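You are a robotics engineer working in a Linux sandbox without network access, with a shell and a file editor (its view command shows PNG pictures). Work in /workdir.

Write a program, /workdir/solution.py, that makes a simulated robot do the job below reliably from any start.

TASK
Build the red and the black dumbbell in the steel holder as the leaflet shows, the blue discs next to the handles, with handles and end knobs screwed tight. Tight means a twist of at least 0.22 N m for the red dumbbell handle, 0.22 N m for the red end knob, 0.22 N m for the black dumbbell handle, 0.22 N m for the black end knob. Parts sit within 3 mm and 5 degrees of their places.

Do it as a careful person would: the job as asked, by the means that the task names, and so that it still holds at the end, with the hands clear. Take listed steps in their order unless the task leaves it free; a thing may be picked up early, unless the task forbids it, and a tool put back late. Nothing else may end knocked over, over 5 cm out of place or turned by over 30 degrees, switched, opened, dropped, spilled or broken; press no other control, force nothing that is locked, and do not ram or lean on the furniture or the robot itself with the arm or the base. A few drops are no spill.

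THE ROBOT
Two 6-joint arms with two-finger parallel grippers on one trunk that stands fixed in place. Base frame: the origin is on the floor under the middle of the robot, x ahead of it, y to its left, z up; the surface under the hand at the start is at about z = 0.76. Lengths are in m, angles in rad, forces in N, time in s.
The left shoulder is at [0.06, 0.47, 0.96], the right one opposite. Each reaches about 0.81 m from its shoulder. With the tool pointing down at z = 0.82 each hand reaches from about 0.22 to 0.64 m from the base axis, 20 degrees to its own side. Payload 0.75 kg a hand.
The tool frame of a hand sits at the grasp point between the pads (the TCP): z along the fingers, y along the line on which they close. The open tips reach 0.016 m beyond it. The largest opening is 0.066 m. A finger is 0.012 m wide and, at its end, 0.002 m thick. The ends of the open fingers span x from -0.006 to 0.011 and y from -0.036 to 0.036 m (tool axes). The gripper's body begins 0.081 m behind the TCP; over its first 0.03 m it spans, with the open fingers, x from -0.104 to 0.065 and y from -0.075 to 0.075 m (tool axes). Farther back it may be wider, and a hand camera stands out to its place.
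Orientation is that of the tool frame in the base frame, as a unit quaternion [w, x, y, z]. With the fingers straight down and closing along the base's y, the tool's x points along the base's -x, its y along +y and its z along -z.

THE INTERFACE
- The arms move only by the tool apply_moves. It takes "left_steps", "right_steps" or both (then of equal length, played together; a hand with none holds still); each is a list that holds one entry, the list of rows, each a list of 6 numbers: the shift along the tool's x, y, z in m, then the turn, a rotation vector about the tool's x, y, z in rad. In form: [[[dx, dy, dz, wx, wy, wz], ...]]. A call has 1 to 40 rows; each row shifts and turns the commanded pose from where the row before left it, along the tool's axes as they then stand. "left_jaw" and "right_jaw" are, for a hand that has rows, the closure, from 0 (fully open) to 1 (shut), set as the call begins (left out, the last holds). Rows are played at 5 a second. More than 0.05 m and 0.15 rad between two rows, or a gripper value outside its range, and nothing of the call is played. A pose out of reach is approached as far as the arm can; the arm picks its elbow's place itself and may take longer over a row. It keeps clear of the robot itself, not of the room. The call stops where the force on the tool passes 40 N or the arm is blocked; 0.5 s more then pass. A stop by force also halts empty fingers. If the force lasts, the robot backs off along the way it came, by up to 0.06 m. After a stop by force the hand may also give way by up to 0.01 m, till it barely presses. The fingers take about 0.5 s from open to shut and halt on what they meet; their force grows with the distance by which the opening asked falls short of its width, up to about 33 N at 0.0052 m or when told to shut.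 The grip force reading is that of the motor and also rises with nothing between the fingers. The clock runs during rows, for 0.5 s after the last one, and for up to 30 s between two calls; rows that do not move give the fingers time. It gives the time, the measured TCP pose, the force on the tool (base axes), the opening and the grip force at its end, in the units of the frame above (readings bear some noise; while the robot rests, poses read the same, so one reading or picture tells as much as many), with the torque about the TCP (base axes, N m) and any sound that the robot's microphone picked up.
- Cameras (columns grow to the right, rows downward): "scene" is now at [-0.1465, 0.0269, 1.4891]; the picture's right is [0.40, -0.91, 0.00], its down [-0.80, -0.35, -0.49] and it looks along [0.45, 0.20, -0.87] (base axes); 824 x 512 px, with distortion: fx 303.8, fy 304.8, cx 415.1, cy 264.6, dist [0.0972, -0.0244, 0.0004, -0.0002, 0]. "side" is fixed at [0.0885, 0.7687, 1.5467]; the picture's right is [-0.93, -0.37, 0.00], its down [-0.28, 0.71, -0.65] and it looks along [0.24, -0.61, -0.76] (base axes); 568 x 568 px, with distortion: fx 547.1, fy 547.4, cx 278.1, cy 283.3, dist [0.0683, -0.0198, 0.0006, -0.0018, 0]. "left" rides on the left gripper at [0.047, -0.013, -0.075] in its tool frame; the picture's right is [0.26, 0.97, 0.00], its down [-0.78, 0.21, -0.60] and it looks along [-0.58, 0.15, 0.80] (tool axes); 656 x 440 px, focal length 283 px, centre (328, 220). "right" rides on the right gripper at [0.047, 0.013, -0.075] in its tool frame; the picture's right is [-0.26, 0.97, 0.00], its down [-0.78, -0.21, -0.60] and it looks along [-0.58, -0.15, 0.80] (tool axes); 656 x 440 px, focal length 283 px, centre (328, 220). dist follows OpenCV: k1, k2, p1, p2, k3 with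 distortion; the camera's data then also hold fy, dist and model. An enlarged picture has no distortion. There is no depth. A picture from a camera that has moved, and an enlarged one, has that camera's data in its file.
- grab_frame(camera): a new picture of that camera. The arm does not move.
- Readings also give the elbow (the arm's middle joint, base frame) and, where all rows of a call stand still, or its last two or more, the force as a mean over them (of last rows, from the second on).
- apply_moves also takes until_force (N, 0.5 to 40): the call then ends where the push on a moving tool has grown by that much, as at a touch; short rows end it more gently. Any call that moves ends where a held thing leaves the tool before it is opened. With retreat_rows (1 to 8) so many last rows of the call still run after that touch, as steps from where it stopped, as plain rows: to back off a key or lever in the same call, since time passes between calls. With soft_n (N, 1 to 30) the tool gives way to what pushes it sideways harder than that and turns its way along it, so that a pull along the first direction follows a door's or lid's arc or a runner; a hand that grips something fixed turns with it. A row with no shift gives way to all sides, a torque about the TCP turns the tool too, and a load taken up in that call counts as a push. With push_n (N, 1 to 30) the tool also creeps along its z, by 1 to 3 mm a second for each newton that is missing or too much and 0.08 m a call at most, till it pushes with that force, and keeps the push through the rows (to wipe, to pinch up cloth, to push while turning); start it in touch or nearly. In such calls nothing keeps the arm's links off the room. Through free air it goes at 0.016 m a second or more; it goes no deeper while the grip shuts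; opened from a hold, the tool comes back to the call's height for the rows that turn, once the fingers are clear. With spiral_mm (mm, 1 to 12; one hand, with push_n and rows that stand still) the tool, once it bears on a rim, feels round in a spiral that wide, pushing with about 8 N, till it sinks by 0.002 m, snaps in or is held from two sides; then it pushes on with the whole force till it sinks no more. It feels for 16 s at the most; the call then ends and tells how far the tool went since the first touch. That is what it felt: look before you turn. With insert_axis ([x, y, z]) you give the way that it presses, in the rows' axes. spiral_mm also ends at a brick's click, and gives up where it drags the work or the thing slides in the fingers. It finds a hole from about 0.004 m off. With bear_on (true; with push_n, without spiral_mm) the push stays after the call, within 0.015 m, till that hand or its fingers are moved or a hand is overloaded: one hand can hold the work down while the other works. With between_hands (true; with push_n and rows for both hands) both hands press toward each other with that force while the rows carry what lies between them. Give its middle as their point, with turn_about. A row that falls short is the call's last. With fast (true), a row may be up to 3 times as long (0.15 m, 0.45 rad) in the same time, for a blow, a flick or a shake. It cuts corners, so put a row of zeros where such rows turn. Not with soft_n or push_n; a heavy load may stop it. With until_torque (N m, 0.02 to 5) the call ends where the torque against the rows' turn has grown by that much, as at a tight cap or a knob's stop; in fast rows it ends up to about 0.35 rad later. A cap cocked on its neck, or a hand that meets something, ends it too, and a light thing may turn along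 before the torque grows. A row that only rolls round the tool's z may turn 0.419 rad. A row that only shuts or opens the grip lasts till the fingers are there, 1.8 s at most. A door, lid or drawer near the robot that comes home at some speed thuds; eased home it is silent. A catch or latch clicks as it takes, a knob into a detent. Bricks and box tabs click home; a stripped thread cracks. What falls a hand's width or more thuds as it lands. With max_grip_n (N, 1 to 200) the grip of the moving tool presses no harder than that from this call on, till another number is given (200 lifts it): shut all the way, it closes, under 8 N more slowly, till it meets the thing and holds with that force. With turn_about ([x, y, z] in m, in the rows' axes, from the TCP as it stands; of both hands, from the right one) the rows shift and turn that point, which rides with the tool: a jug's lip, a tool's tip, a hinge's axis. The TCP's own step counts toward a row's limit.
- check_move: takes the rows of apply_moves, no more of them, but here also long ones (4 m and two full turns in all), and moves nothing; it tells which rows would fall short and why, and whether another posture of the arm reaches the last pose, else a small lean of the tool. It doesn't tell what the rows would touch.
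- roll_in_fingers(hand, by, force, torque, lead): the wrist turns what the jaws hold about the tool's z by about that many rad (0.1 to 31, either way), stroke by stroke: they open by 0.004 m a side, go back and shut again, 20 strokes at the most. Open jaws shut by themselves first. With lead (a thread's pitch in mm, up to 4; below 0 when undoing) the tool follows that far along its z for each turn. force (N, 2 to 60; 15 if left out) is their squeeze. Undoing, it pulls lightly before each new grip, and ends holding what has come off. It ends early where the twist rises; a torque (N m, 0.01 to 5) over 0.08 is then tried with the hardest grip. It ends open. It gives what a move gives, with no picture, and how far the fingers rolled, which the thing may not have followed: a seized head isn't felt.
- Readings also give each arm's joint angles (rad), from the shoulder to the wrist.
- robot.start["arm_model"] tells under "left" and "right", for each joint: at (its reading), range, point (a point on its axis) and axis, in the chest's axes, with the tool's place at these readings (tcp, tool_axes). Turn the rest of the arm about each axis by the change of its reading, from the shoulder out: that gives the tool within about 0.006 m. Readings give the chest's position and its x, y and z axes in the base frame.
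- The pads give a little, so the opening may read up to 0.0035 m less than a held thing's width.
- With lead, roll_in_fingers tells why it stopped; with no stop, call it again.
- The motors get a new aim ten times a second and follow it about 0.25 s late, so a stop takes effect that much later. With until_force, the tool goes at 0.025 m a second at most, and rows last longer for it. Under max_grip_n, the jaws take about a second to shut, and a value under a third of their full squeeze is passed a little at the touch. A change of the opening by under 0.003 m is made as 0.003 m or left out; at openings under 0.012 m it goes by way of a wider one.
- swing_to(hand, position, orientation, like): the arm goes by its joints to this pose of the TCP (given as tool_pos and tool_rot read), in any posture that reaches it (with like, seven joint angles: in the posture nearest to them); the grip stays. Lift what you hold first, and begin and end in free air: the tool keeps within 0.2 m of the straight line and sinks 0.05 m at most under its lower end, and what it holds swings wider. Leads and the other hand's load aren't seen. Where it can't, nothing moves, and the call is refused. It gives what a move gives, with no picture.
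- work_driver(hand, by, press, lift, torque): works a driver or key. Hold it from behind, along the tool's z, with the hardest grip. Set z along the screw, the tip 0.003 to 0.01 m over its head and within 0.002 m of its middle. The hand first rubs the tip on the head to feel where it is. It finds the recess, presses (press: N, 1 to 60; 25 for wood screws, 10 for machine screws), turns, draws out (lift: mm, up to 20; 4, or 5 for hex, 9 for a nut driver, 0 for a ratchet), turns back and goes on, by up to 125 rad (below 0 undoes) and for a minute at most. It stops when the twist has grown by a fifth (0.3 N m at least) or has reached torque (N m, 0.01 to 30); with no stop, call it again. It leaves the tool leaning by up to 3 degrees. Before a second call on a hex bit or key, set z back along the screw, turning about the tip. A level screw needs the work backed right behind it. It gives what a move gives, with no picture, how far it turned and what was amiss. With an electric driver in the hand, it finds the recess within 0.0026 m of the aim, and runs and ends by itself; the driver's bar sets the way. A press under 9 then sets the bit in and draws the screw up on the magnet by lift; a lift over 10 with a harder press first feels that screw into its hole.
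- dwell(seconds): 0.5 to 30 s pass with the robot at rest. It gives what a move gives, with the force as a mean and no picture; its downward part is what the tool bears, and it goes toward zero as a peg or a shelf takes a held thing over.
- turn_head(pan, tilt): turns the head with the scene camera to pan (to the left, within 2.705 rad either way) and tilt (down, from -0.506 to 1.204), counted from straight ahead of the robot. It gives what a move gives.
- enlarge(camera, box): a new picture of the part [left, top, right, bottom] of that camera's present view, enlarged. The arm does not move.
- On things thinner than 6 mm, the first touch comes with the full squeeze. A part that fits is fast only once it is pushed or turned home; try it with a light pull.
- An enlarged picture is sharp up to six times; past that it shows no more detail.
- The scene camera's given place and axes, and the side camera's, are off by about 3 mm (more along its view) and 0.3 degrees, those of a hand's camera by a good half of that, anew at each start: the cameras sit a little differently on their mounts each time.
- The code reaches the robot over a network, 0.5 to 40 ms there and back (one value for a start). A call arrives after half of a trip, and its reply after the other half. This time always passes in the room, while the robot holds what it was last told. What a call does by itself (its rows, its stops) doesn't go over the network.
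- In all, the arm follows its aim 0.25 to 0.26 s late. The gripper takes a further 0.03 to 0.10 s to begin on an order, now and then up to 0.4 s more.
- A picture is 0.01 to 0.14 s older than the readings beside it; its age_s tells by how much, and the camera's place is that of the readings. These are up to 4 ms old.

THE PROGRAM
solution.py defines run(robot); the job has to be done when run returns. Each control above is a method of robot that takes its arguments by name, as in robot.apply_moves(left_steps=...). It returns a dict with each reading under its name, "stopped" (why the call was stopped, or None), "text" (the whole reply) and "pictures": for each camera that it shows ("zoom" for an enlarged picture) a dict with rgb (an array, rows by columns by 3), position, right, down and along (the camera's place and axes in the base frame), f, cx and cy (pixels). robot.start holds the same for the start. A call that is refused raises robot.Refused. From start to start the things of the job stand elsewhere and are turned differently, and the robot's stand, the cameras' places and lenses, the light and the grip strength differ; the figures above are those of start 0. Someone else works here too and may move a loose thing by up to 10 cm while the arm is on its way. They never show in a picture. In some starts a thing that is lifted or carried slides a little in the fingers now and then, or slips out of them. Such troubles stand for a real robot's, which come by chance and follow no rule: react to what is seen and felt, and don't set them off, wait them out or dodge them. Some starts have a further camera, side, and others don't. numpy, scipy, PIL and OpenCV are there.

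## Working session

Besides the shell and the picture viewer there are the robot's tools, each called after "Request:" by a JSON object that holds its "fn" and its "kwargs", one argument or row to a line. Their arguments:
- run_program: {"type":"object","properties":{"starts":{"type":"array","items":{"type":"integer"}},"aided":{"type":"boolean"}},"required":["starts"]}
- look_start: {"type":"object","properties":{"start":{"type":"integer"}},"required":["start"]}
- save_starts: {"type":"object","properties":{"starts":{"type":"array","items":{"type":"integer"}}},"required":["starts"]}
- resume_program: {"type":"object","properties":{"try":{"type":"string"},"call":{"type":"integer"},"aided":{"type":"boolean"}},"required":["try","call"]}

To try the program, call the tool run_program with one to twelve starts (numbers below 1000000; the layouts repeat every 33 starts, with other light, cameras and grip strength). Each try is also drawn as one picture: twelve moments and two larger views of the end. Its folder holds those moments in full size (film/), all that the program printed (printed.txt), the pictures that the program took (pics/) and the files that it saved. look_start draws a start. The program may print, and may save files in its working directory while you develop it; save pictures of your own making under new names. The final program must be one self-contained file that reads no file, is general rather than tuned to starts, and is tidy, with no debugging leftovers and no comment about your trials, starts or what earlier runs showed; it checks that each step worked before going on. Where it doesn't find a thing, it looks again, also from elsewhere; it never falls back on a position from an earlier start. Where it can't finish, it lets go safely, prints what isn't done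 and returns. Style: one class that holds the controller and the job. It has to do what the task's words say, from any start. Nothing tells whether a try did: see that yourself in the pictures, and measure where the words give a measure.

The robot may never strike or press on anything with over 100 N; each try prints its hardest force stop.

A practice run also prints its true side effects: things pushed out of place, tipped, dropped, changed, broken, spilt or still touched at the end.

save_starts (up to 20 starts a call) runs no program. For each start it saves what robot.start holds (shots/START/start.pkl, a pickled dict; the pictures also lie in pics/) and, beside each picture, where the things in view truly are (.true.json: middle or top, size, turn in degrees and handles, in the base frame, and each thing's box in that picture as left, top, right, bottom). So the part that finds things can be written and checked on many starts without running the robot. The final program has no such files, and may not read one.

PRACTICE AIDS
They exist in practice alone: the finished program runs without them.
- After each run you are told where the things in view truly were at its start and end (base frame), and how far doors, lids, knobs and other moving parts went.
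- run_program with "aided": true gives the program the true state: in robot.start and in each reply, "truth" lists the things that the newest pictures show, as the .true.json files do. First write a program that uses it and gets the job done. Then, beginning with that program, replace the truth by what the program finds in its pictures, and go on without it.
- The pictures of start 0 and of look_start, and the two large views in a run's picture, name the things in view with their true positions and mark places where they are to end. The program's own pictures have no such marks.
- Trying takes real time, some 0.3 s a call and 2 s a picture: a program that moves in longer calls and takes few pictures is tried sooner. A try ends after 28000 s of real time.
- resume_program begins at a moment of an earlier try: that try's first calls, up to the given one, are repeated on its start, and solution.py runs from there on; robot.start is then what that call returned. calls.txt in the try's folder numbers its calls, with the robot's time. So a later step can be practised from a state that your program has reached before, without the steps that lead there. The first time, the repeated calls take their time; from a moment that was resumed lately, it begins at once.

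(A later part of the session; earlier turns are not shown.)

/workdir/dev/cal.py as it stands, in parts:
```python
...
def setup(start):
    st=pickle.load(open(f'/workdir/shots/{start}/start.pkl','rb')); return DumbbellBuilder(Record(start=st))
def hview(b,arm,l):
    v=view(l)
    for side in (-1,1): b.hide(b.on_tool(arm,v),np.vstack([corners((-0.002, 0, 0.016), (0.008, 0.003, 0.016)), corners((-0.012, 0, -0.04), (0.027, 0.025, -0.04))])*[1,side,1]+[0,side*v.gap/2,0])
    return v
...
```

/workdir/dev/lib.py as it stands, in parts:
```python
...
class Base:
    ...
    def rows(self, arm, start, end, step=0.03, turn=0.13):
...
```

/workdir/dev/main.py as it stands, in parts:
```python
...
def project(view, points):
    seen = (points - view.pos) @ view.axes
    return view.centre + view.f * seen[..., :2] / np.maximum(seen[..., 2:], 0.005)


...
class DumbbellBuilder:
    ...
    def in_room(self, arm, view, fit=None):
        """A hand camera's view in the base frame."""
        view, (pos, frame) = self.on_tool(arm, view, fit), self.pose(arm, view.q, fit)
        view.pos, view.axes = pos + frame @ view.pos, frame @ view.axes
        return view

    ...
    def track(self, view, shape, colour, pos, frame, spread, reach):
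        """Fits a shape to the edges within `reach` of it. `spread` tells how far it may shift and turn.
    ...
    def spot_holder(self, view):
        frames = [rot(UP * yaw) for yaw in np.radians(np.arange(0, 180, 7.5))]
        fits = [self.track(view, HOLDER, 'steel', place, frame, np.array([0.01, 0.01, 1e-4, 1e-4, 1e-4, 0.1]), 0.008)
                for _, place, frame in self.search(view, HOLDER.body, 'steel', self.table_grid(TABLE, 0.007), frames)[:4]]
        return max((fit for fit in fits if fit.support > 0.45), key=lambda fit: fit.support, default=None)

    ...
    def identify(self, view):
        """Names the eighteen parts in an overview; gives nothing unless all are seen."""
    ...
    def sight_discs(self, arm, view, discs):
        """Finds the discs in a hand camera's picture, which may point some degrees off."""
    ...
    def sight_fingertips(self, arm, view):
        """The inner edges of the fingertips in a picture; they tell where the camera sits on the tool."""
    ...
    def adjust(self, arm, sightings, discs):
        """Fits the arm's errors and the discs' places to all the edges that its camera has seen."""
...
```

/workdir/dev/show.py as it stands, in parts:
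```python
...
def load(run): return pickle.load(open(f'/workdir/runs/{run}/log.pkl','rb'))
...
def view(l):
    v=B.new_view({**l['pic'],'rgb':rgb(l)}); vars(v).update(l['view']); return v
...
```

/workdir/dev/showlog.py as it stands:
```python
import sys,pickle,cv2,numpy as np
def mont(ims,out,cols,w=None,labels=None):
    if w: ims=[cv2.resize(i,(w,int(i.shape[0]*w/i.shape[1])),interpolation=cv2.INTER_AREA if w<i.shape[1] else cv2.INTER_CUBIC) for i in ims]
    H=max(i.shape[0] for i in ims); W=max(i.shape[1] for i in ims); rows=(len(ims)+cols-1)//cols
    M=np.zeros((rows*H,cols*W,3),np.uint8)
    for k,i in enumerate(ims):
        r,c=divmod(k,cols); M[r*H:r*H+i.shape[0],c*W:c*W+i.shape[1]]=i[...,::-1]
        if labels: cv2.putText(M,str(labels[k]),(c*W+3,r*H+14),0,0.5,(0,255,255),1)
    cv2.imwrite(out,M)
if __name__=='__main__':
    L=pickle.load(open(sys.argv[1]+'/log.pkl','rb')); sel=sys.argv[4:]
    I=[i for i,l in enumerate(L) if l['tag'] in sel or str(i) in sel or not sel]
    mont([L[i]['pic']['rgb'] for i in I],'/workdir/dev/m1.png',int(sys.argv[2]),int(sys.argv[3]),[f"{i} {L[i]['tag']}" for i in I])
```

```bash
cd /workdir && cat dev/cal.py dev/show.py && sed -n 1,127p dev/lib.py && cat dev/pnp.py
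```

```text
import sys; sys.path.insert(0,'/workdir/dev')
from show import *
import pnp
def setup(start):
    st=pickle.load(open(f'/workdir/shots/{start}/start.pkl','rb')); return DumbbellBuilder(Record(start=st))
def hview(b,arm,l):
    v=view(l)
    for side in (-1,1): b.hide(b.on_tool(arm,v),np.vstack([corners((-0.002, 0, 0.016), (0.008, 0.003, 0.016)), corners((-0.012, 0, -0.04), (0.027, 0.025, -0.04))])*[1,side,1]+[0,side*v.gap/2,0])
    return v
if __name__=='__main__':
    D=load(sys.argv[1]); L=D['log']; b=setup(int(sys.argv[2])); v=view(L[0]); b.holder=b.spot_holder(v); b.parts=b.identify(v)
    print([ (p.name,p.pos*1000) for p in b.parts if p.kind=='handle'])
    discs=[p for p in b.parts if p.kind in DISCS]
    for arm in b.arms.values():
        V=[hview(b,arm,l) for l in L if l['cam']==arm.name and l['tag']=='calibrate']
        if not V: continue
        for it in range(3):
            S=[(v,b.sight_discs(arm,v,discs),b.sight_fingertips(arm,v)) for v in V]; err,pl=b.adjust(arm,S,discs)
        print(arm.name,err,[len(s[1]) for s in S]); print(np.degrees(arm.fit[:6]),arm.fit[6:9]*1000,np.degrees(arm.fit[9:12]),arm.fit[12:15]*1000,np.degrees(arm.fit[15:]))
        for v,seen,(P,U,N) in S:
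            w=b.in_room(arm,v); out=[]
            for d,m in seen:
                p=np.r_[pl[[x is d for x in discs].index(True)],TRAY]; f=b.track(w,d.shape,d.colour,p,np.eye(3),np.array([.005,.005,.005,1e-4,1e-4,1e-4]),.003); out.append((f.pos-p)*1000)
            if out: print('  ',len(out),np.mean(out,0),np.std(out,0),'fing',((project(b.on_tool(arm,v),P)-U)*N).sum(1)[[0,-1]])
import sys,pickle; sys.path.insert(0,'/workdir/dev')
from main import *
from showlog import mont
np.set_printoptions(precision=2,suppress=True,linewidth=220)
def load(run): return pickle.load(open(f'/workdir/runs/{run}/log.pkl','rb'))
def rgb(l): return cv2.imdecode(l['pic']['rgb'],1)
B=DumbbellBuilder.__new__(DumbbellBuilder)
def view(l):
    v=B.new_view({**l['pic'],'rgb':rgb(l)}); vars(v).update(l['view']); return v
def dots(im,uv,col,r=1):
    for u in uv:
        if abs(u).max()<5000: cv2.circle(im,tuple((u*16).round().astype(int).tolist()),int(12*r),col,-1,cv2.LINE_AA,4)
def overlay(l,k=1,minsup=0.0):
    im=cv2.resize(rgb(l),None,fx=k,fy=k,interpolation=cv2.INTER_CUBIC); sc=lambda u:(u+.5)*k-.5
    for t in l['tracks']:
        v=Record(**{**l['view'],'pos':t['vpos'],'axes':t['vaxes']}); o=t['out']; sh=t['shape']
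        if o.support<minsup: continue
        for c,ring in ([(sh.body,False)] if sh.body is not None else [])+[(r,True) for r in sh.rings]:
            dots(im,sc(project(v,B.contour(v,c,o.pos,o.frame,40,ring)[0]@o.frame.T+o.pos)),(255,0,255))
        if o.support: dots(im,sc(o.pixels),(0,255,255),.7)
        u=sc(project(v,o.pos)); cv2.putText(im,'%.2f'%o.support,(int(np.clip(u[0],0,im.shape[1]-40)),int(np.clip(u[1],12,im.shape[0]))),0,.45,(255,255,255),1)
    return im
if __name__=='__main__':
    L=load(sys.argv[1])['log']; sel=sys.argv[4:]
    I=[i for i,l in enumerate(L) if l['tag'] in sel or str(i) in sel or not sel]; w=int(sys.argv[3])
    mont([overlay(L[i],max(1,w/rgb(L[i]).shape[1]),0.5 if L[i]['cam']=='scene' else 0) for i in I],'/workdir/dev/m1.png',int(sys.argv[2]),w,[f"{i} {L[i]['tag']} #{L[i]['n']}" for i in I])
from types import SimpleNamespace as Rec
import cv2
import numpy as np
from scipy.optimize import least_squares
from scipy.spatial.transform import Rotation

UP = np.array([0.0, 0.0, 1.0])
DOWN = np.diag([-1.0, 1.0, -1.0])
JOINTS = [0, 1, 3, 4, 5, 6]
DEADBAND = np.radians([0.2, 0.38, 0.42, 0.12, 0.17, 0.32])
BACK_OFF = np.radians([1.0, -1.8, -1.8, 0.8, 3.6, 1.0])
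norm = np.linalg.norm

def rot(v): return cv2.Rodrigues(np.asarray(v, float))[0]
def rotvec(m): return Rotation.from_matrix(m).as_rotvec()
def wrap(a, period=2*np.pi): return (a + period/2) % period - period/2
def upright(yaw): return rot(UP*yaw) @ DOWN
def yaw_lean(m):
    z = -m[:, 2]; axis = np.cross(UP, z)
    lean = axis/max(norm(axis), 1e-9)*np.arctan2(norm(axis), z[2])
    flat = rot(-lean) @ m @ DOWN
    return np.arctan2(flat[1, 0], flat[0, 0]), lean
def square(m):
    u, _, vt = np.linalg.svd(m); return u @ vt

class Trouble(Exception): pass

class Base:
    def __init__(self, robot):
        self.robot = robot; self.reply = robot.start; self.arms = {}
        chest = np.array(robot.start['chest position'])
        for name in ('left', 'right'):
            m = robot.start['arm_model'][name]
            axes = np.array(m['axis'])[JOINTS]; pts = np.array(m['point'])[JOINTS] + chest
            self.arms[name] = Rec(name=name, at=np.array(m['at'])[JOINTS], axes=axes/norm(axes, axis=1)[:, None], points=pts,
                tcp=np.array(m['tcp'])+chest, frame=square(np.array(m['tool_axes']).T), shoulder=pts[1], fit=np.zeros(18), slack=np.zeros(6))
    def chain(self, arm, q):
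        turn, shift, axes, points = np.eye(3), np.zeros(3), [], []
        for axis, point, angle in zip(arm.axes, arm.points, q - arm.at):
            axes.append(turn @ axis); points.append(turn @ point + shift)
            step = rot(axis*angle); shift = shift + turn @ (point - step @ point); turn = turn @ step
        return turn @ arm.tcp + shift, turn @ arm.frame, np.array(axes), np.array(points)
    def bearing(self, arm, pos): return np.arctan2(pos[1]-arm.shoulder[1], pos[0]-arm.shoulder[0])
    def inverse(self, arm, pos, frame, q=None):
        if q is None:
            b = self.bearing(arm, pos); s = arm.axes[0, 2]
            q = np.array([s*b, 0.2, 1.4, 0, 1.5, -s*wrap(yaw_lean(frame)[0]-b)])
        for _ in range(40):
            p, m, axes, points = self.chain(arm, q)
            miss = np.r_[pos-p, rotvec(frame @ m.T)]
            if norm(miss) < 1e-6: return q
            jac = np.vstack([np.cross(axes, p-points).T, axes.T])
            step = np.linalg.solve(jac.T @ jac + 1e-7*np.eye(6), jac.T @ miss)
            q = q + step*min(1, 0.4/abs(step).max())
        raise Trouble('a pose is out of reach')
    def joints(self, arm):
        w, x, y, z = self.reply[arm.name+'_tool_rot']
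        return self.inverse(arm, np.array(self.reply[arm.name+'_tool_pos']), Rotation.from_quat([x, y, z, w]).as_matrix(),
                            np.array(self.reply[arm.name+'_joint angles'])[JOINTS])
    def placed(self, arm, q, fit=None):
        fit = arm.fit if fit is None else fit
        p, m = self.chain(arm, q+fit[:6])[:2]; tilt = rot(fit[9:12])
        return tilt @ (p-arm.shoulder) + arm.shoulder + fit[6:9], tilt @ m
    def pose(self, arm): return self.placed(arm, self.joints(arm))
    def joints_for(self, arm, pos, frame):
        back = rot(-arm.fit[9:12])
        return self.inverse(arm, back @ (pos-arm.shoulder-arm.fit[6:9]) + arm.shoulder, back @ frame) - arm.fit[:6]
    def rows(self, arm, start, end, step=0.03, turn=0.13):
        (p0, m0), (p1, m1) = start, end
        (y0, l0), (y1, l1) = yaw_lean(m0), yaw_lean(m1)
        b0, b1 = self.bearing(arm, p0), self.bearing(arm, p1)
        y0, y1 = b0+wrap(y0-b0), b1+wrap(y1-b1)
        n = int(max(1, np.ceil(norm(p1-p0)/step), np.ceil((abs(y1-y0)+norm(l1-l0))/turn)))
        rows, m = [], m0
        for t in np.arange(1, n+1)/n:
            nxt = rot(l0+(l1-l0)*t) @ upright(y0+(y1-y0)*t)
            rows.append([*map(float, m.T @ (p1-p0)/n), *map(float, rotvec(m.T @ nxt))]); m = nxt
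        return rows
    def send(self, arm, rows, jaw=None, **options):
        if jaw is not None: options[arm.name+'_jaw'] = jaw
        for i in range(0, len(rows), 40):
            self.reply = self.robot.apply_moves(**{arm.name+'_steps': [rows[i:i+40]]}, **options)
            self.heard()
            if self.reply['stopped']: break
        return self.reply['stopped']
    def heard(self): pass
    def go(self, arm, pos, frame, tol=None, step=0.03, tries=8, **options):
        goal = self.joints_for(arm, np.array(pos, float), frame)
        for k in range(tries):
            q = self.joints(arm); p, m = self.placed(arm, q)
            if tol and norm(p-pos) < tol and norm(rotvec(m @ frame.T)) < 0.008+tol*2: return k
            want = np.where(abs(goal-q) > 0.0005, np.sign(goal-q)*DEADBAND, arm.slack)
            rows = self.rows(arm, self.chain(arm, q+arm.slack)[:2], self.chain(arm, goal+want)[:2], step)
            stopped = self.send(arm, rows+[[0]*6]*(tol is not None), **options)
            arm.slack = np.clip(goal+want-self.joints(arm), -DEADBAND, DEADBAND)
            if stopped: raise Trouble('the %s arm was stopped: %s' % (arm.name, stopped))
            if tol is None: return 1
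        return -1
    def align(self, arm, pos, frame, tol=0.0007, tries=8):
        goal = self.joints_for(arm, np.array(pos, float), frame)
        aim, new = self.joints(arm)+arm.slack, goal-np.sign(BACK_OFF)*DEADBAND
        for k in range(tries):
            a, b, c = (self.chain(arm, q)[:2] for q in (aim, new+BACK_OFF, new))
            stopped = self.send(arm, self.rows(arm, a, b)+[[0]*6]+self.rows(arm, b, c, step=0.005)+[[0]*6])
            q = self.joints(arm); aim = new
            arm.slack = np.clip(aim-q, -DEADBAND, DEADBAND)
            if stopped: raise Trouble('the %s arm was stopped: %s' % (arm.name, stopped))
            miss = self.placed(arm, q)[0]-pos
            if norm(miss[:2]) < tol*(1+k/10) and abs(miss[2]) < 0.002: break
            new = aim+(goal-q)*(0.9 if k == 0 else 0.5)
        return k+1, miss
    def camera(self, arm, view, fit=None):
        fit = arm.fit if fit is None else fit
        p, m = self.placed(arm, view.q, fit)
        return p + m @ (view.mount+fit[12:15]), m @ rot(fit[15:18]) @ view.mount_axes
    def look(self, camera, box=None):
        if box is None: r = self.robot.grab_frame(camera=camera); pic = r['pictures'][camera]
        else: r = self.robot.enlarge(camera=camera, box=[int(b) for b in box]); pic = r['pictures']['zoom']
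        self.truth = r.get('truth')
        view = Rec(name=camera, rgb=pic['rgb'], f=pic['f'], cx=pic['cx']-0.5, cy=pic['cy']-0.5, pos=np.array(pic['position']),
                   axes=square(np.stack([pic['right'], pic['down'], pic['along']], 1)))
        if camera in self.arms:
            arm = self.arms[camera]; view.q = self.joints(arm); p, m = self.chain(arm, view.q)[:2]
            view.mount, view.mount_axes = m.T @ (view.pos-p), m.T @ view.axes
            view.raw=(view.pos,view.axes)
            view.pos, view.axes = self.camera(arm, view)
        return view
import numpy as np, cv2, pickle, json, glob
from scipy.spatial.transform import Rotation as Rot
from scipy.optimize import least_squares
def quat(q): return Rot.from_quat([q[1],q[2],q[3],q[0]]).as_matrix()
def rv(v): return Rot.from_rotvec(v).as_matrix()
def lg(R): return Rot.from_matrix(R).as_rotvec()
DISC={'small':('yellow',.024,.015),'middle':('green',.027,.0175),'large':('blue',.029,.020)}
def camR(p):
    R=np.stack([p['right'],p['down'],p['along']],1); u,_,vt=np.linalg.svd(R); return u@vt
def proj(p,C,R,X):
    d=(X-C)@R; return np.stack([p['cx']-.5+p['f']*d[...,0]/d[...,2],p['cy']-.5+p['f']*d[...,1]/d[...,2]],-1)
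def classes(rgb):
    hsv=cv2.cvtColor(cv2.GaussianBlur(rgb,(0,0),0.7),cv2.COLOR_RGB2HSV); h,s,v=[hsv[...,i].astype(int) for i in range(3)]
    return dict(yellow=(h>17)&(h<32)&(s>165)&(v>70),green=(h>50)&(h<85)&(s>90)&(v>35),blue=(h>100)&(h<122)&(s>110)&(v>55))
def ring(r,z,n=64):
    a=np.arange(n)*2*np.pi/n; return np.stack([r*np.cos(a),r*np.sin(a),np.full(n,z)],1)
def disc(r,t,c=0.002): return np.vstack([ring(r-c,t),ring(r,t-c),ring(r,c),ring(r-c,0)])
def hull(uv):
    i=cv2.convexHull(uv.astype(np.float32),returnPoints=False)[:,0]
    a,b=i,np.roll(i,-1); t=uv[b]-uv[a]; n=np.stack([t[:,1],-t[:,0]],1); n/=np.linalg.norm(n,axis=1)[:,None]+1e-9
    n*=np.sign(((uv[a]-uv.mean(0))*n).sum(1))[:,None]
    return a,b,n
def search(img,mask,uv,n,reach):
    s=np.arange(-reach-3,reach+3.01,0.5); P=(uv[:,None]+n[:,None]*s[None,:,None]).astype(np.float32)
    pr=cv2.remap(img,P[...,0],P[...,1],cv2.INTER_LINEAR); m=cv2.remap(mask.astype(np.float32),P[...,0],P[...,1],cv2.INTER_LINEAR)
    ch=pr-pr.mean(2,keepdims=True); g=np.linalg.norm(ch[:,7:-5]-ch[:,5:-7],axis=2)
    ok=(m[:,2:-10]>0.5)&(m[:,10:-2]<0.5)&(pr[:,12:].max(2)>60)
    sc=g*ok; k=sc.argmax(1); k=np.clip(k,1,g.shape[1]-2); i=np.arange(len(k))
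    a,b,c=g[i,k-1],g[i,k],g[i,k+1]; off=s[6:-6][k]+0.5*np.clip(0.5*(a-c)/(a-2*b+c-1e-6),-1,1)
    H,W=img.shape[:2]; inside=(P[...,0].min(1)>0)&(P[...,0].max(1)<W-1)&(P[...,1].min(1)>0)&(P[...,1].max(1)<H-1)
    return off,(sc[i,k]>4)&inside
def solve(p,things,dims=None,verbose=False):
    img=p['rgb'].astype(np.float32); cl=classes(p['rgb']); C=np.array(p['position']); R=camR(p)
    ds=[(DISC[t['name'].split()[0]],np.array([*t['centre'][:2],0.764])) for t in things if 'disc' in t['name']]
    blobs={}
    for k,m in cl.items():
        n,lab,st,cen=cv2.connectedComponentsWithStats(m.astype(np.uint8)); blobs[k]=[(cen[i],st[i,4]) for i in range(1,n) if st[i,4]>150]
    best=(0,None)
    pred=[proj(p,C,R,c+[0,0,d[2]/2]) for d,c in ds]
    def pairs(sh):
        out=[]
        for (d,c),u in zip(ds,pred):
            if ((c-C)@R)[2]<0.05: continue
            b=[(np.linalg.norm(b[0]-u-sh),tuple(b[0])) for b in blobs[d[0]]]
            if b and min(b)[0]<18: out.append((c+[0,0,d[2]/2],np.array(min(b)[1])))
        return out
    for (d,c),u in zip(ds,pred):
        for b in blobs[d[0]]:
            if np.linalg.norm(b[0]-u)<60:
                q=pairs(b[0]-u)
                if len(q)>best[0]: best=(len(q),q)
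    if best[0]<3: return None
    X=np.array([q[0] for q in best[1]]);U=np.array([q[1] for q in best[1]])
    x=least_squares(lambda x:np.r_[(proj(p,C+x[:3],rv(x[3:])@R,X)-U).ravel()/2,x[:3]/0.01,x[3:]/0.06],np.zeros(6),loss='soft_l1').x
    for reach in (8,5,3,2):
        XX=[];UU=[];NN=[];ID=[]
        for j,(d,c) in enumerate(ds):
            P=disc(d[1],d[2])+c; Cc,Rc=C+x[:3],rv(x[3:])@R
            if (((P-Cc)@Rc)[:,2]<0.03).any(): continue
            uv=proj(p,Cc,Rc,P)
            if abs(uv).max()>2000: continue
            a,b,n=hull(uv); M=(P[a]+P[b])/2; u=proj(p,Cc,Rc,M)
            off,ok=search(img,cl[d[0]],u,n,reach)
            if ok.sum()<12: continue
            XX.append(M[ok]);UU.append((u+n*off[:,None])[ok]);NN.append(n[ok]);ID+=[j]*ok.sum()
        if len(XX)<3: return None
        X,U,N=map(np.vstack,(XX,UU,NN))
        r=least_squares(lambda x:((proj(p,C+x[:3],rv(x[3:])@R,X)-U)*N).sum(1),x,loss='cauchy',f_scale=0.5); x=r.x
    return dict(C=C+x[:3],R=rv(x[3:])@R,C0=C,R0=R,n=len(XX),rms=np.median(abs(r.fun)),bias=np.median(r.fun),X=X,U=U,N=N,ID=np.array(ID))
def toolerr(o,read,h):
    p=np.array(read[h+'_tool_pos']); Rt=quat(read[h+'_tool_rot']); D=o['R']@o['R0'].T
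    pt=o['C']+D@(p-o['C0']); return pt-p,lg(D),Rt
def things(s):
    th={}
    for f in glob.glob(f'/workdir/shots/{s}/pics/*.true.json'):
        for t in json.load(open(f))['things']: th[(t['name'],tuple(t['centre']))]=t
    return list(th.values())
if __name__=='__main__':
    np.set_printoptions(precision=1,suppress=True,linewidth=200)
    L=pickle.load(open('runs/006_start1/log.pkl','rb')); th=things(1)
    for i,l in enumerate(L):
        o=solve(l['pic'],th)
        if o is None: continue
        dp,dw,Rt=toolerr(o,l['read'],'left')
        print(i,o['n'],'%.2f %.2f'%(o['rms'],o['bias']),'dp',dp*1000,'dw',np.degrees(dw),'tool',Rt.T@dp*1000,np.degrees(Rt.T@dw),'q',np.degrees(l['read']['left_joint angles']).round())
```

View /workdir/start0/pics/000_scene.png

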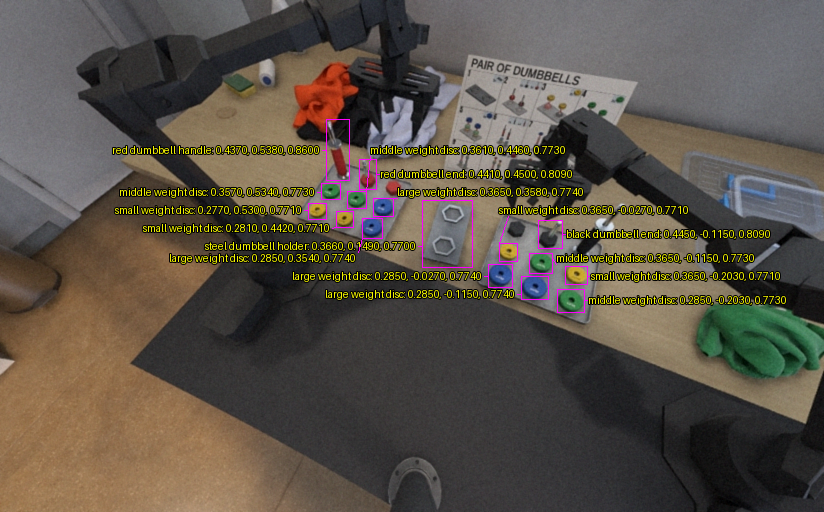

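```bash
cd /workdir && python3 dev/cal.py 017_start0 0 && python3 dev/show.py 017_start0 4 480 calibrate
```

```text
[('red handle', array([438.05, 537.98, 764.01])), ('black handle', array([ 447.71, -204.23,  764.01]))]
left 0.2800431698347167 [5, 3, 11, 6, 2, 4, 5, 2, 4, 1]
[-0.04 -0.09 -0.35 -1.13 -2.47  2.6 ] [-11.35  -1.97   1.06] [0.22 0.   0.  ] [ 0.99 -1.04  0.04] [0.06 0.01 0.03]
   5 [ 1.34  1.41 -4.84] [1.29 1.46 3.81] fing [0.07 0.4 ]
   3 [-0.22  1.24 -3.78] [0.28 0.58 1.05] fing [  0.41 -11.19]
   11 [ 0.15 -5.4  -4.52] [0.7  5.85 3.06] fing [-0.03 -0.13]
   6 [-0.79 -5.67 -6.96] [0.7  3.13 4.74] fing [-12.     0.06]
   2 [0.02 0.17 0.29] [0.16 0.08 0.25] fing [-0.05 -0.99]
   4 [ 0.06 -0.69 -0.32] [0.05 1.37 1.28] fing [-4.    0.63]
   5 [ 0.51 -0.35 -1.49] [0.62 0.67 1.41] fing [ 1.28 -0.47]
   2 [-0.27  1.91 -2.97] [0.15 0.03 0.14] fing [0.36 0.64]
   4 [-1.09  3.04 -4.93] [0.73 1.52 1.65] fing [ 0.49 -0.09]
   1 [ 0.25 -0.3   1.67] [0. 0. 0.] fing [0.48 0.5 ]
right 0.3882154142537615 [5, 4, 6, 6, 4, 5, 7, 3, 5, 2]
[ 0.42 -1.07  0.32 -1.6  -1.87 -2.3 ] [-5.76  1.98  1.57] [-1.26 -0.13  0.01] [ 1.11  2.24 -2.54] [ 0.   -0.02 -0.11]
   5 [ 1.76  1.   -6.97] [1.7  2.19 5.41] fing [-0.3   0.98]
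   4 [-0.54  1.94 -5.19] [0.31 1.7  3.49] fing [-0.64 -1.15]
   6 [ 0.06 -1.32 -5.13] [0.86 2.26 5.  ] fing [ 0.47 -0.11]
   6 [  2.06  -3.39 -10.37] [2.03 3.63 6.94] fing [ 0.9  -0.68]
   4 [ 0.1  -2.02 -1.96] [0.45 1.64 1.77] fing [0.07 0.36]
   5 [ 0.48 -0.88 -0.65] [0.56 0.91 1.15] fing [0.14 0.41]
   7 [ 0.65 12.95 -5.8 ] [1.16 8.47 3.32] fing [-0.43 -1.22]
   3 [-0.42  1.11 -5.14] [0.7  0.92 1.8 ] fing [-0.16 -1.92]
   5 [-0.94 -1.92 -4.86] [1.14 2.22 3.31] fing [0.62 1.17]
   2 [0.16 0.34 0.65] [0.03 0.07 0.34] fing [1.01 1.48]
```

View /workdir/dev/m1.png

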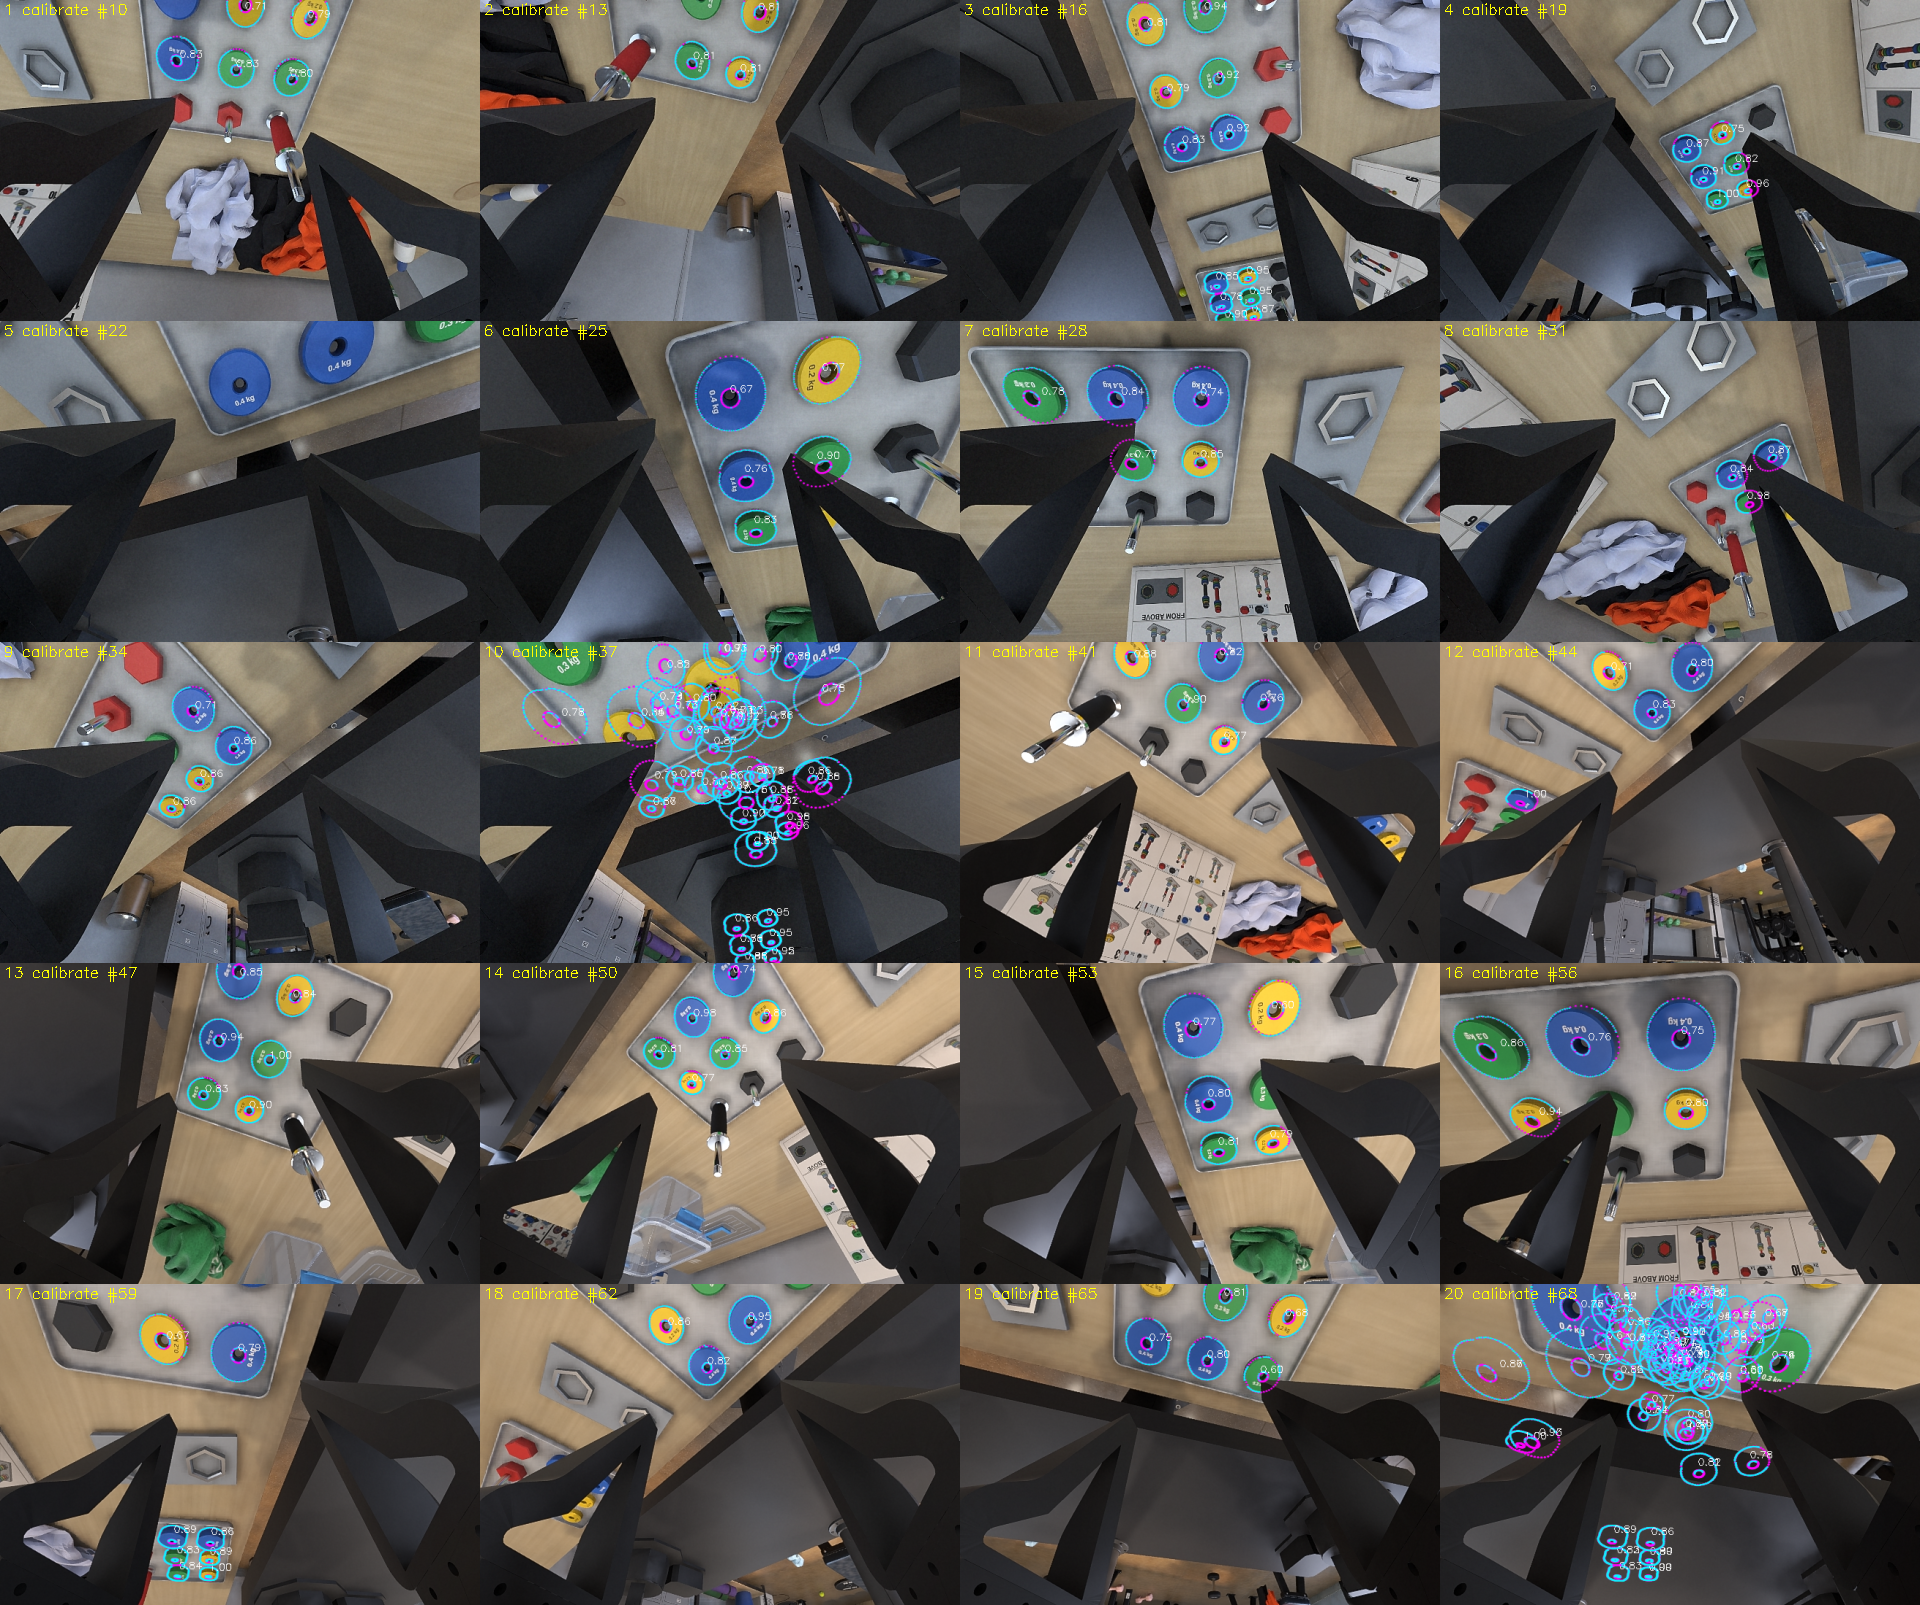

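```bash
cd /workdir && cat > dev/bias.py <<'EOF'
import sys; sys.path.insert(0,'/workdir/dev')
from cal import *
D=load(sys.argv[1]); L=D['log']; b=setup(int(sys.argv[2])); v=view(L[0]); b.holder=b.spot_holder(v); b.parts=b.identify(v)
discs=[p for p in b.parts if p.kind in DISCS]
for arm in b.arms.values():
    V=[hview(b,arm,l) for l in L if l['cam']==arm.name and l['tag']=='calibrate']
    for it in range(2):
        S=[(v,b.sight_discs(arm,v,discs),b.sight_fingertips(arm,v)) for v in V]; err,pl=b.adjust(arm,S,discs)
    R=[]
    for v,seen,_ in S:
        w=b.in_room(arm,v)
        for d,m in seen:
            p=np.r_[pl[[x is d for x in discs].index(True)],TRAY]
            f=b.track(w,d.shape,d.colour,p,np.eye(3),np.array([.005,.005,1e-5,1e-4,1e-4,1e-4]),.003)
            r=((f.pixels-project(w,f.points@f.frame.T+f.pos))*f.normals).sum(1)
            top=f.points[:,2]>0.008
            R.append((DISCS.index(d.colour),norm(p-w.pos),np.median(r),np.median(r[top]) if top.sum()>5 else np.nan,np.median(r[~top]) if (~top).sum()>5 else np.nan,np.std(r)))
    R=np.array(R)
    for c in range(3):
        for lo,hi in((0,.25),(.25,.36),(.36,1)):
            s=(R[:,0]==c)&(R[:,1]>lo)&(R[:,1]<=hi)
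            if s.any(): print(arm.name,DISCS[c],lo,s.sum(),np.nanmean(R[s,1:],0))
EOF
python3 dev/bias.py 017_start0 0 2>&1 | grep -v Warn
```

```text
left yellow 0 2 [0.22 0.17 0.21 0.1  0.18]
left yellow 0.25 4 [ 0.33 -0.15 -0.1  -0.29  0.21]
left yellow 0.36 9 [ 0.48 -0.25 -0.24 -0.32  0.22]
left green 0.25 5 [ 0.32 -0.18 -0.13 -0.22  0.31]
left green 0.36 6 [ 0.48 -0.27 -0.23 -0.35  0.28]
left blue 0 4 [ 0.23  0.08  0.11 -0.05  0.33]
left blue 0.25 3 [ 0.29 -0.02  0.03 -0.2   0.34]
left blue 0.36 10 [ 0.46 -0.11 -0.11 -0.11  0.26]
right yellow 0 1 [ 0.24 -0.11 -0.1  -0.11  0.18]
right yellow 0.25 4 [ 0.34 -0.22 -0.21 -0.28  0.22]
right yellow 0.36 9 [ 0.44 -0.36 -0.32 -0.51  0.25]
right green 0 1 [ 0.23 -0.11 -0.17 -0.02  0.38]
right green 0.25 4 [ 0.32 -0.27 -0.27 -0.33  0.24]
right green 0.36 7 [ 0.46 -0.33 -0.33 -0.49  0.31]
right blue 0 5 [0.23 0.11 0.13 0.04 0.29]
right blue 0.25 7 [ 0.33 -0.08 -0.07 -0.16  0.25]
right blue 0.36 10 [ 0.43 -0.17 -0.17 -0.29  0.22]
```

```bash
cd /workdir && cat > dev/bias2.py <<'EOF'
import sys; sys.path.insert(0,'/workdir/dev')
from cal import *
D=load(sys.argv[1]); L=D['log']; b=setup(int(sys.argv[2])); v=view(L[0]); b.holder=b.spot_holder(v); b.parts=b.identify(v)
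discs=[p for p in b.parts if p.kind in DISCS]
for gamma in (1,1.6,2.2):
  for arm in b.arms.values():
    V=[hview(b,arm,l) for l in L if l['cam']==arm.name and l['tag']=='calibrate']
    for v in V: v.image=((v.image/160)**gamma*160).astype(np.float32)
    for it in range(2):
        S=[(v,b.sight_discs(arm,v,discs),b.sight_fingertips(arm,v)) for v in V]; err,pl=b.adjust(arm,S,discs)
    index={id(d):i for i,d in enumerate(discs)}
    def res(x,free):
        fit=x[:18]*FIT_SPREAD; sh=x[18:42].reshape(-1,2)*.002; e=x[42:]*free; rows=[]
        for v,seen,_ in S:
            w=b.in_room(arm,v,fit); w.f=v.f*(1+e[0]*.01)
            for d,m in seen:
                i=index[id(d)]; c=DISCS.index(d.colour); P=m.points[::3]*[1+e[4]*.01,1+e[4]*.01,1+e[5]*.03]
                rows.append(((project(w,P+np.r_[pl[i]+sh[i],TRAY])-m.pixels[::3])*m.normals[::3]).sum(1)+e[1+c])
        return np.r_[np.concatenate(rows)/.3,x]
    for free in ([0,0,0,0,0,0],[0,1,1,1,0,0],[1,1,1,1,1,1]):
        r=least_squares(res,np.r_[arm.fit/FIT_SPREAD,np.zeros(30)],args=(np.array(free),),loss='soft_l1',max_nfev=12); f=r.x[:18]*FIT_SPREAD
        print(gamma,arm.name,'%.3f'%(np.median(abs(r.fun[:-48]))*.3),r.x[42:],np.degrees(f[:6]),f[6:9]*1000,f[12:15]*1000)
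EOF
time python3 dev/bias2.py 017_start0 0 2>&1 | grep -v Warn; grep -n FIT0 dev/exp.py | head -3
```

```text
1 left 0.247 [0. 0. 0. 0. 0. 0.] [-0.07 -0.04 -0.41 -1.14 -2.49  2.53] [-11.84  -2.14   3.85] [ 1.05 -1.22  2.42]
1 left 0.176 [ 0.   -0.45 -0.62 -0.32  0.    0.  ] [ 0.17  0.01 -0.07 -1.08 -2.34  2.75] [-8.07 -1.96 -1.55] [ 0.33 -1.31  0.23]
1 left 0.172 [-0.32 -0.41 -0.57 -0.29 -0.14  0.2 ] [ 0.14 -0.22 -0.04 -1.07 -2.34  2.72] [-8.34 -2.24 -1.48] [ 0.09 -1.19  1.19]
1 right 0.311 [0. 0. 0. 0. 0. 0.] [ 0.23 -1.01  0.21 -1.62 -1.95 -2.56] [-7.94 -0.6   2.61] [ 1.35  3.47 -1.4 ]
1 right 0.192 [ 0.   -0.58 -0.63 -0.29  0.    0.  ] [ 0.39 -0.08  0.21 -1.58 -1.86 -2.41] [-4.7   3.07  1.31] [ 0.58  2.44 -2.84]
1 right 0.187 [ 0.15 -0.76 -0.83 -0.54  0.9  -0.12] [ 0.41 -0.17  0.21 -1.58 -1.86 -2.39] [-4.42  3.77  1.92] [ 0.68  2.51 -3.1 ]
1.6 left 0.566 [0. 0. 0. 0. 0. 0.] [-0.45  0.65 -1.16 -1.32 -2.63  2.17] [-17.95  -4.18  11.65] [ 1.31 -1.13  4.54]
1.6 left 0.412 [ 0.   -0.78 -1.31 -1.25  0.    0.  ] [ 0.12  0.72 -0.67 -1.16 -2.01  2.62] [-10.9  -2.1  -4.6] [-0.67 -1.91  0.56]
1.6 left 0.420 [-1.48 -0.44 -0.97 -1.02 -1.9   4.92] [ 0.02 -0.58 -0.31 -1.12 -2.06  2.58] [-11.31  -3.65  -4.95] [-1.38 -1.55  3.89]
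1.6 right 0.639 [0. 0. 0. 0. 0. 0.] [ 0.14 -2.57  0.38 -1.65 -2.04 -2.58] [-10.96   3.67   7.6 ] [1.89 3.43 0.43]
1.6 right 0.415 [ 0.   -1.06 -1.27 -0.76  0.    0.  ] [ 0.75 -0.82  0.62 -1.4  -1.8  -2.11] [-1.29  4.83  0.03] [-0.24  1.82 -3.23]
1.6 right 0.371 [ 0.91 -1.8  -2.19 -1.73  3.12  4.96] [ 0.64 -1.58  0.7  -1.45 -1.84 -2.16] [-1.96  6.82  3.39] [ 0.79  2.38 -4.51]
2.2 left 0.590 [0. 0. 0. 0. 0. 0.] [-0.88  2.19 -2.26 -1.14 -2.63  1.62] [-18.88  -2.2   29.19] [-1.83 -0.28  9.75]
2.2 left 0.514 [-0.   -0.62 -1.12 -1.22  0.    0.  ] [-0.27  1.8  -1.4  -1.05 -2.17  2.16] [-11.79  -2.14  10.37] [-2.53 -1.37  4.23]
2.2 left 0.442 [-2.31 -0.06 -0.53 -0.61 -3.69  6.27] [-0.27 -0.67 -0.47 -0.95 -2.21  2.19] [-11.21  -3.92   5.21] [-3.08 -0.68  8.75]
2.2 right 0.832 [0. 0. 0. 0. 0. 0.] [-0.08 -3.93  0.22 -1.81 -2.   -2.75] [-16.34   6.72  10.8 ] [2.4  3.58 2.05]
2.2 right 0.497 [-0.   -1.47 -1.74 -1.28  0.    0.  ] [ 0.67  0.04  0.1  -1.52 -1.81 -2.18] [-3.77  7.49  4.18] [-1.12  1.52 -2.13]
2.2 right 0.462 [ 1.15 -2.11 -2.46 -2.1   2.21  7.29] [ 0.53 -0.61  0.27 -1.55 -1.91 -2.28] [-4.46  5.12  7.29] [-0.02  1.92 -4.54]
33:FIT0=np.array([0.00539, 0.00165, -0.00093, -0.01964, -0.03975, 0.04967, -0.00806, -0.00169, -0.00259, -0.00153, -0.0029, -8e-05, 0.00048, -0.00114, -0.00195, 0.00034, 0.00124, 9e-05])
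real	0m49.808s
user	1m15.681s
sys	0m0.336s
```

```bash
cd /workdir && sed -i 's/for gamma in (1,1.6,2.2)/for gamma in (0.75,0.5,0.3)/; s/for free in (\[0,0,0,0,0,0\],\[0,1,1,1,0,0\],\[1,1,1,1,1,1\])/for free in ([0,0,0,0,0,0],[0,1,1,1,0,0],[1,1,1,1,1,1])/' dev/bias2.py && time python3 dev/bias2.py 017_start0 0 2>&1 | grep -v Warn
```

```text
0.75 left 0.238 [0. 0. 0. 0. 0. 0.] [-0.07 -0.   -0.4  -1.14 -2.53  2.52] [-11.53  -2.05   4.87] [ 0.94 -1.23  2.44]
0.75 left 0.155 [-0.   -0.51 -0.56 -0.27  0.    0.  ] [ 0.19  0.01 -0.07 -1.07 -2.38  2.74] [-7.79 -1.75 -0.94] [ 0.3  -1.29  0.09]
0.75 left 0.150 [-0.27 -0.45 -0.49 -0.21 -0.13 -0.29] [ 0.16 -0.16 -0.04 -1.06 -2.38  2.71] [-8.05 -2.02 -0.93] [ 0.09 -1.18  0.91]
0.75 right 0.301 [0. 0. 0. 0. 0. 0.] [ 0.23 -1.54  0.35 -1.63 -1.95 -2.58] [-7.5  -0.42  2.55] [ 1.51  3.35 -1.35]
0.75 right 0.161 [-0.   -0.57 -0.62 -0.31  0.    0.  ] [ 0.37 -0.32  0.26 -1.58 -1.86 -2.42] [-4.68  3.27  1.3 ] [ 0.71  2.39 -2.84]
0.75 right 0.152 [ 0.08 -0.65 -0.71 -0.43  0.47 -0.37] [ 0.38 -0.37  0.27 -1.58 -1.86 -2.41] [-4.63  3.72  1.35] [ 0.75  2.42 -2.98]
0.5 left 0.241 [0. 0. 0. 0. 0. 0.] [-0.12  0.04 -0.39 -1.12 -2.6   2.47] [-11.67  -2.2    6.36] [ 0.87 -1.21  2.64]
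0.5 left 0.177 [ 0.   -0.56 -0.52 -0.25  0.    0.  ] [ 0.14  0.07 -0.09 -1.07 -2.43  2.7 ] [-8.05 -1.79  0.41] [ 0.3  -1.28  0.33]
0.5 left 0.174 [-0.27 -0.52 -0.45 -0.19 -0.13 -0.18] [ 0.11 -0.11 -0.06 -1.06 -2.43  2.68] [-8.26 -2.05  0.44] [ 0.09 -1.17  1.12]
0.5 right 0.298 [0. 0. 0. 0. 0. 0.] [ 0.23 -1.67  0.36 -1.65 -1.96 -2.56] [-8.04 -0.42  2.84] [ 1.79  3.59 -1.29]
0.5 right 0.181 [-0.   -0.64 -0.61 -0.31  0.    0.  ] [ 0.38 -0.37  0.27 -1.6  -1.88 -2.4 ] [-4.47  2.63  1.85] [ 0.87  2.58 -2.71]
0.5 right 0.176 [ 0.01 -0.69 -0.65 -0.38  0.32 -0.53] [ 0.38 -0.39  0.26 -1.6  -1.87 -2.39] [-4.53  3.02  1.83] [ 0.86  2.58 -2.69]
0.3 left 0.240 [0. 0. 0. 0. 0. 0.] [-0.15  0.08 -0.42 -1.12 -2.62  2.45] [-12.11  -2.11   6.6 ] [ 0.84 -1.18  2.74]
0.3 left 0.184 [ 0.   -0.63 -0.51 -0.24  0.    0.  ] [ 0.15  0.08 -0.1  -1.07 -2.44  2.69] [-8.05 -1.66  0.42] [ 0.34 -1.24  0.2 ]
0.3 left 0.181 [-0.3  -0.57 -0.43 -0.16 -0.21 -0.24] [ 0.13 -0.1  -0.06 -1.06 -2.44  2.67] [-8.22 -1.93  0.3 ] [ 0.09 -1.11  1.04]
0.3 right 0.307 [0. 0. 0. 0. 0. 0.] [ 0.22 -1.74  0.37 -1.66 -1.96 -2.55] [-8.63 -0.9   2.26] [ 1.85  3.66 -1.41]
0.3 right 0.192 [-0.   -0.72 -0.61 -0.33  0.    0.  ] [ 0.38 -0.37  0.27 -1.61 -1.88 -2.38] [-4.72  2.5   1.22] [ 0.87  2.6  -2.99]
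0.3 right 0.191 [ 0.   -0.75 -0.63 -0.38  0.28 -0.74] [ 0.39 -0.39  0.27 -1.61 -1.87 -2.38] [-4.78  2.97  1.16] [ 0.86  2.59 -2.92]
real	0m46.561s
user	1m9.411s
sys	0m0.338s
```

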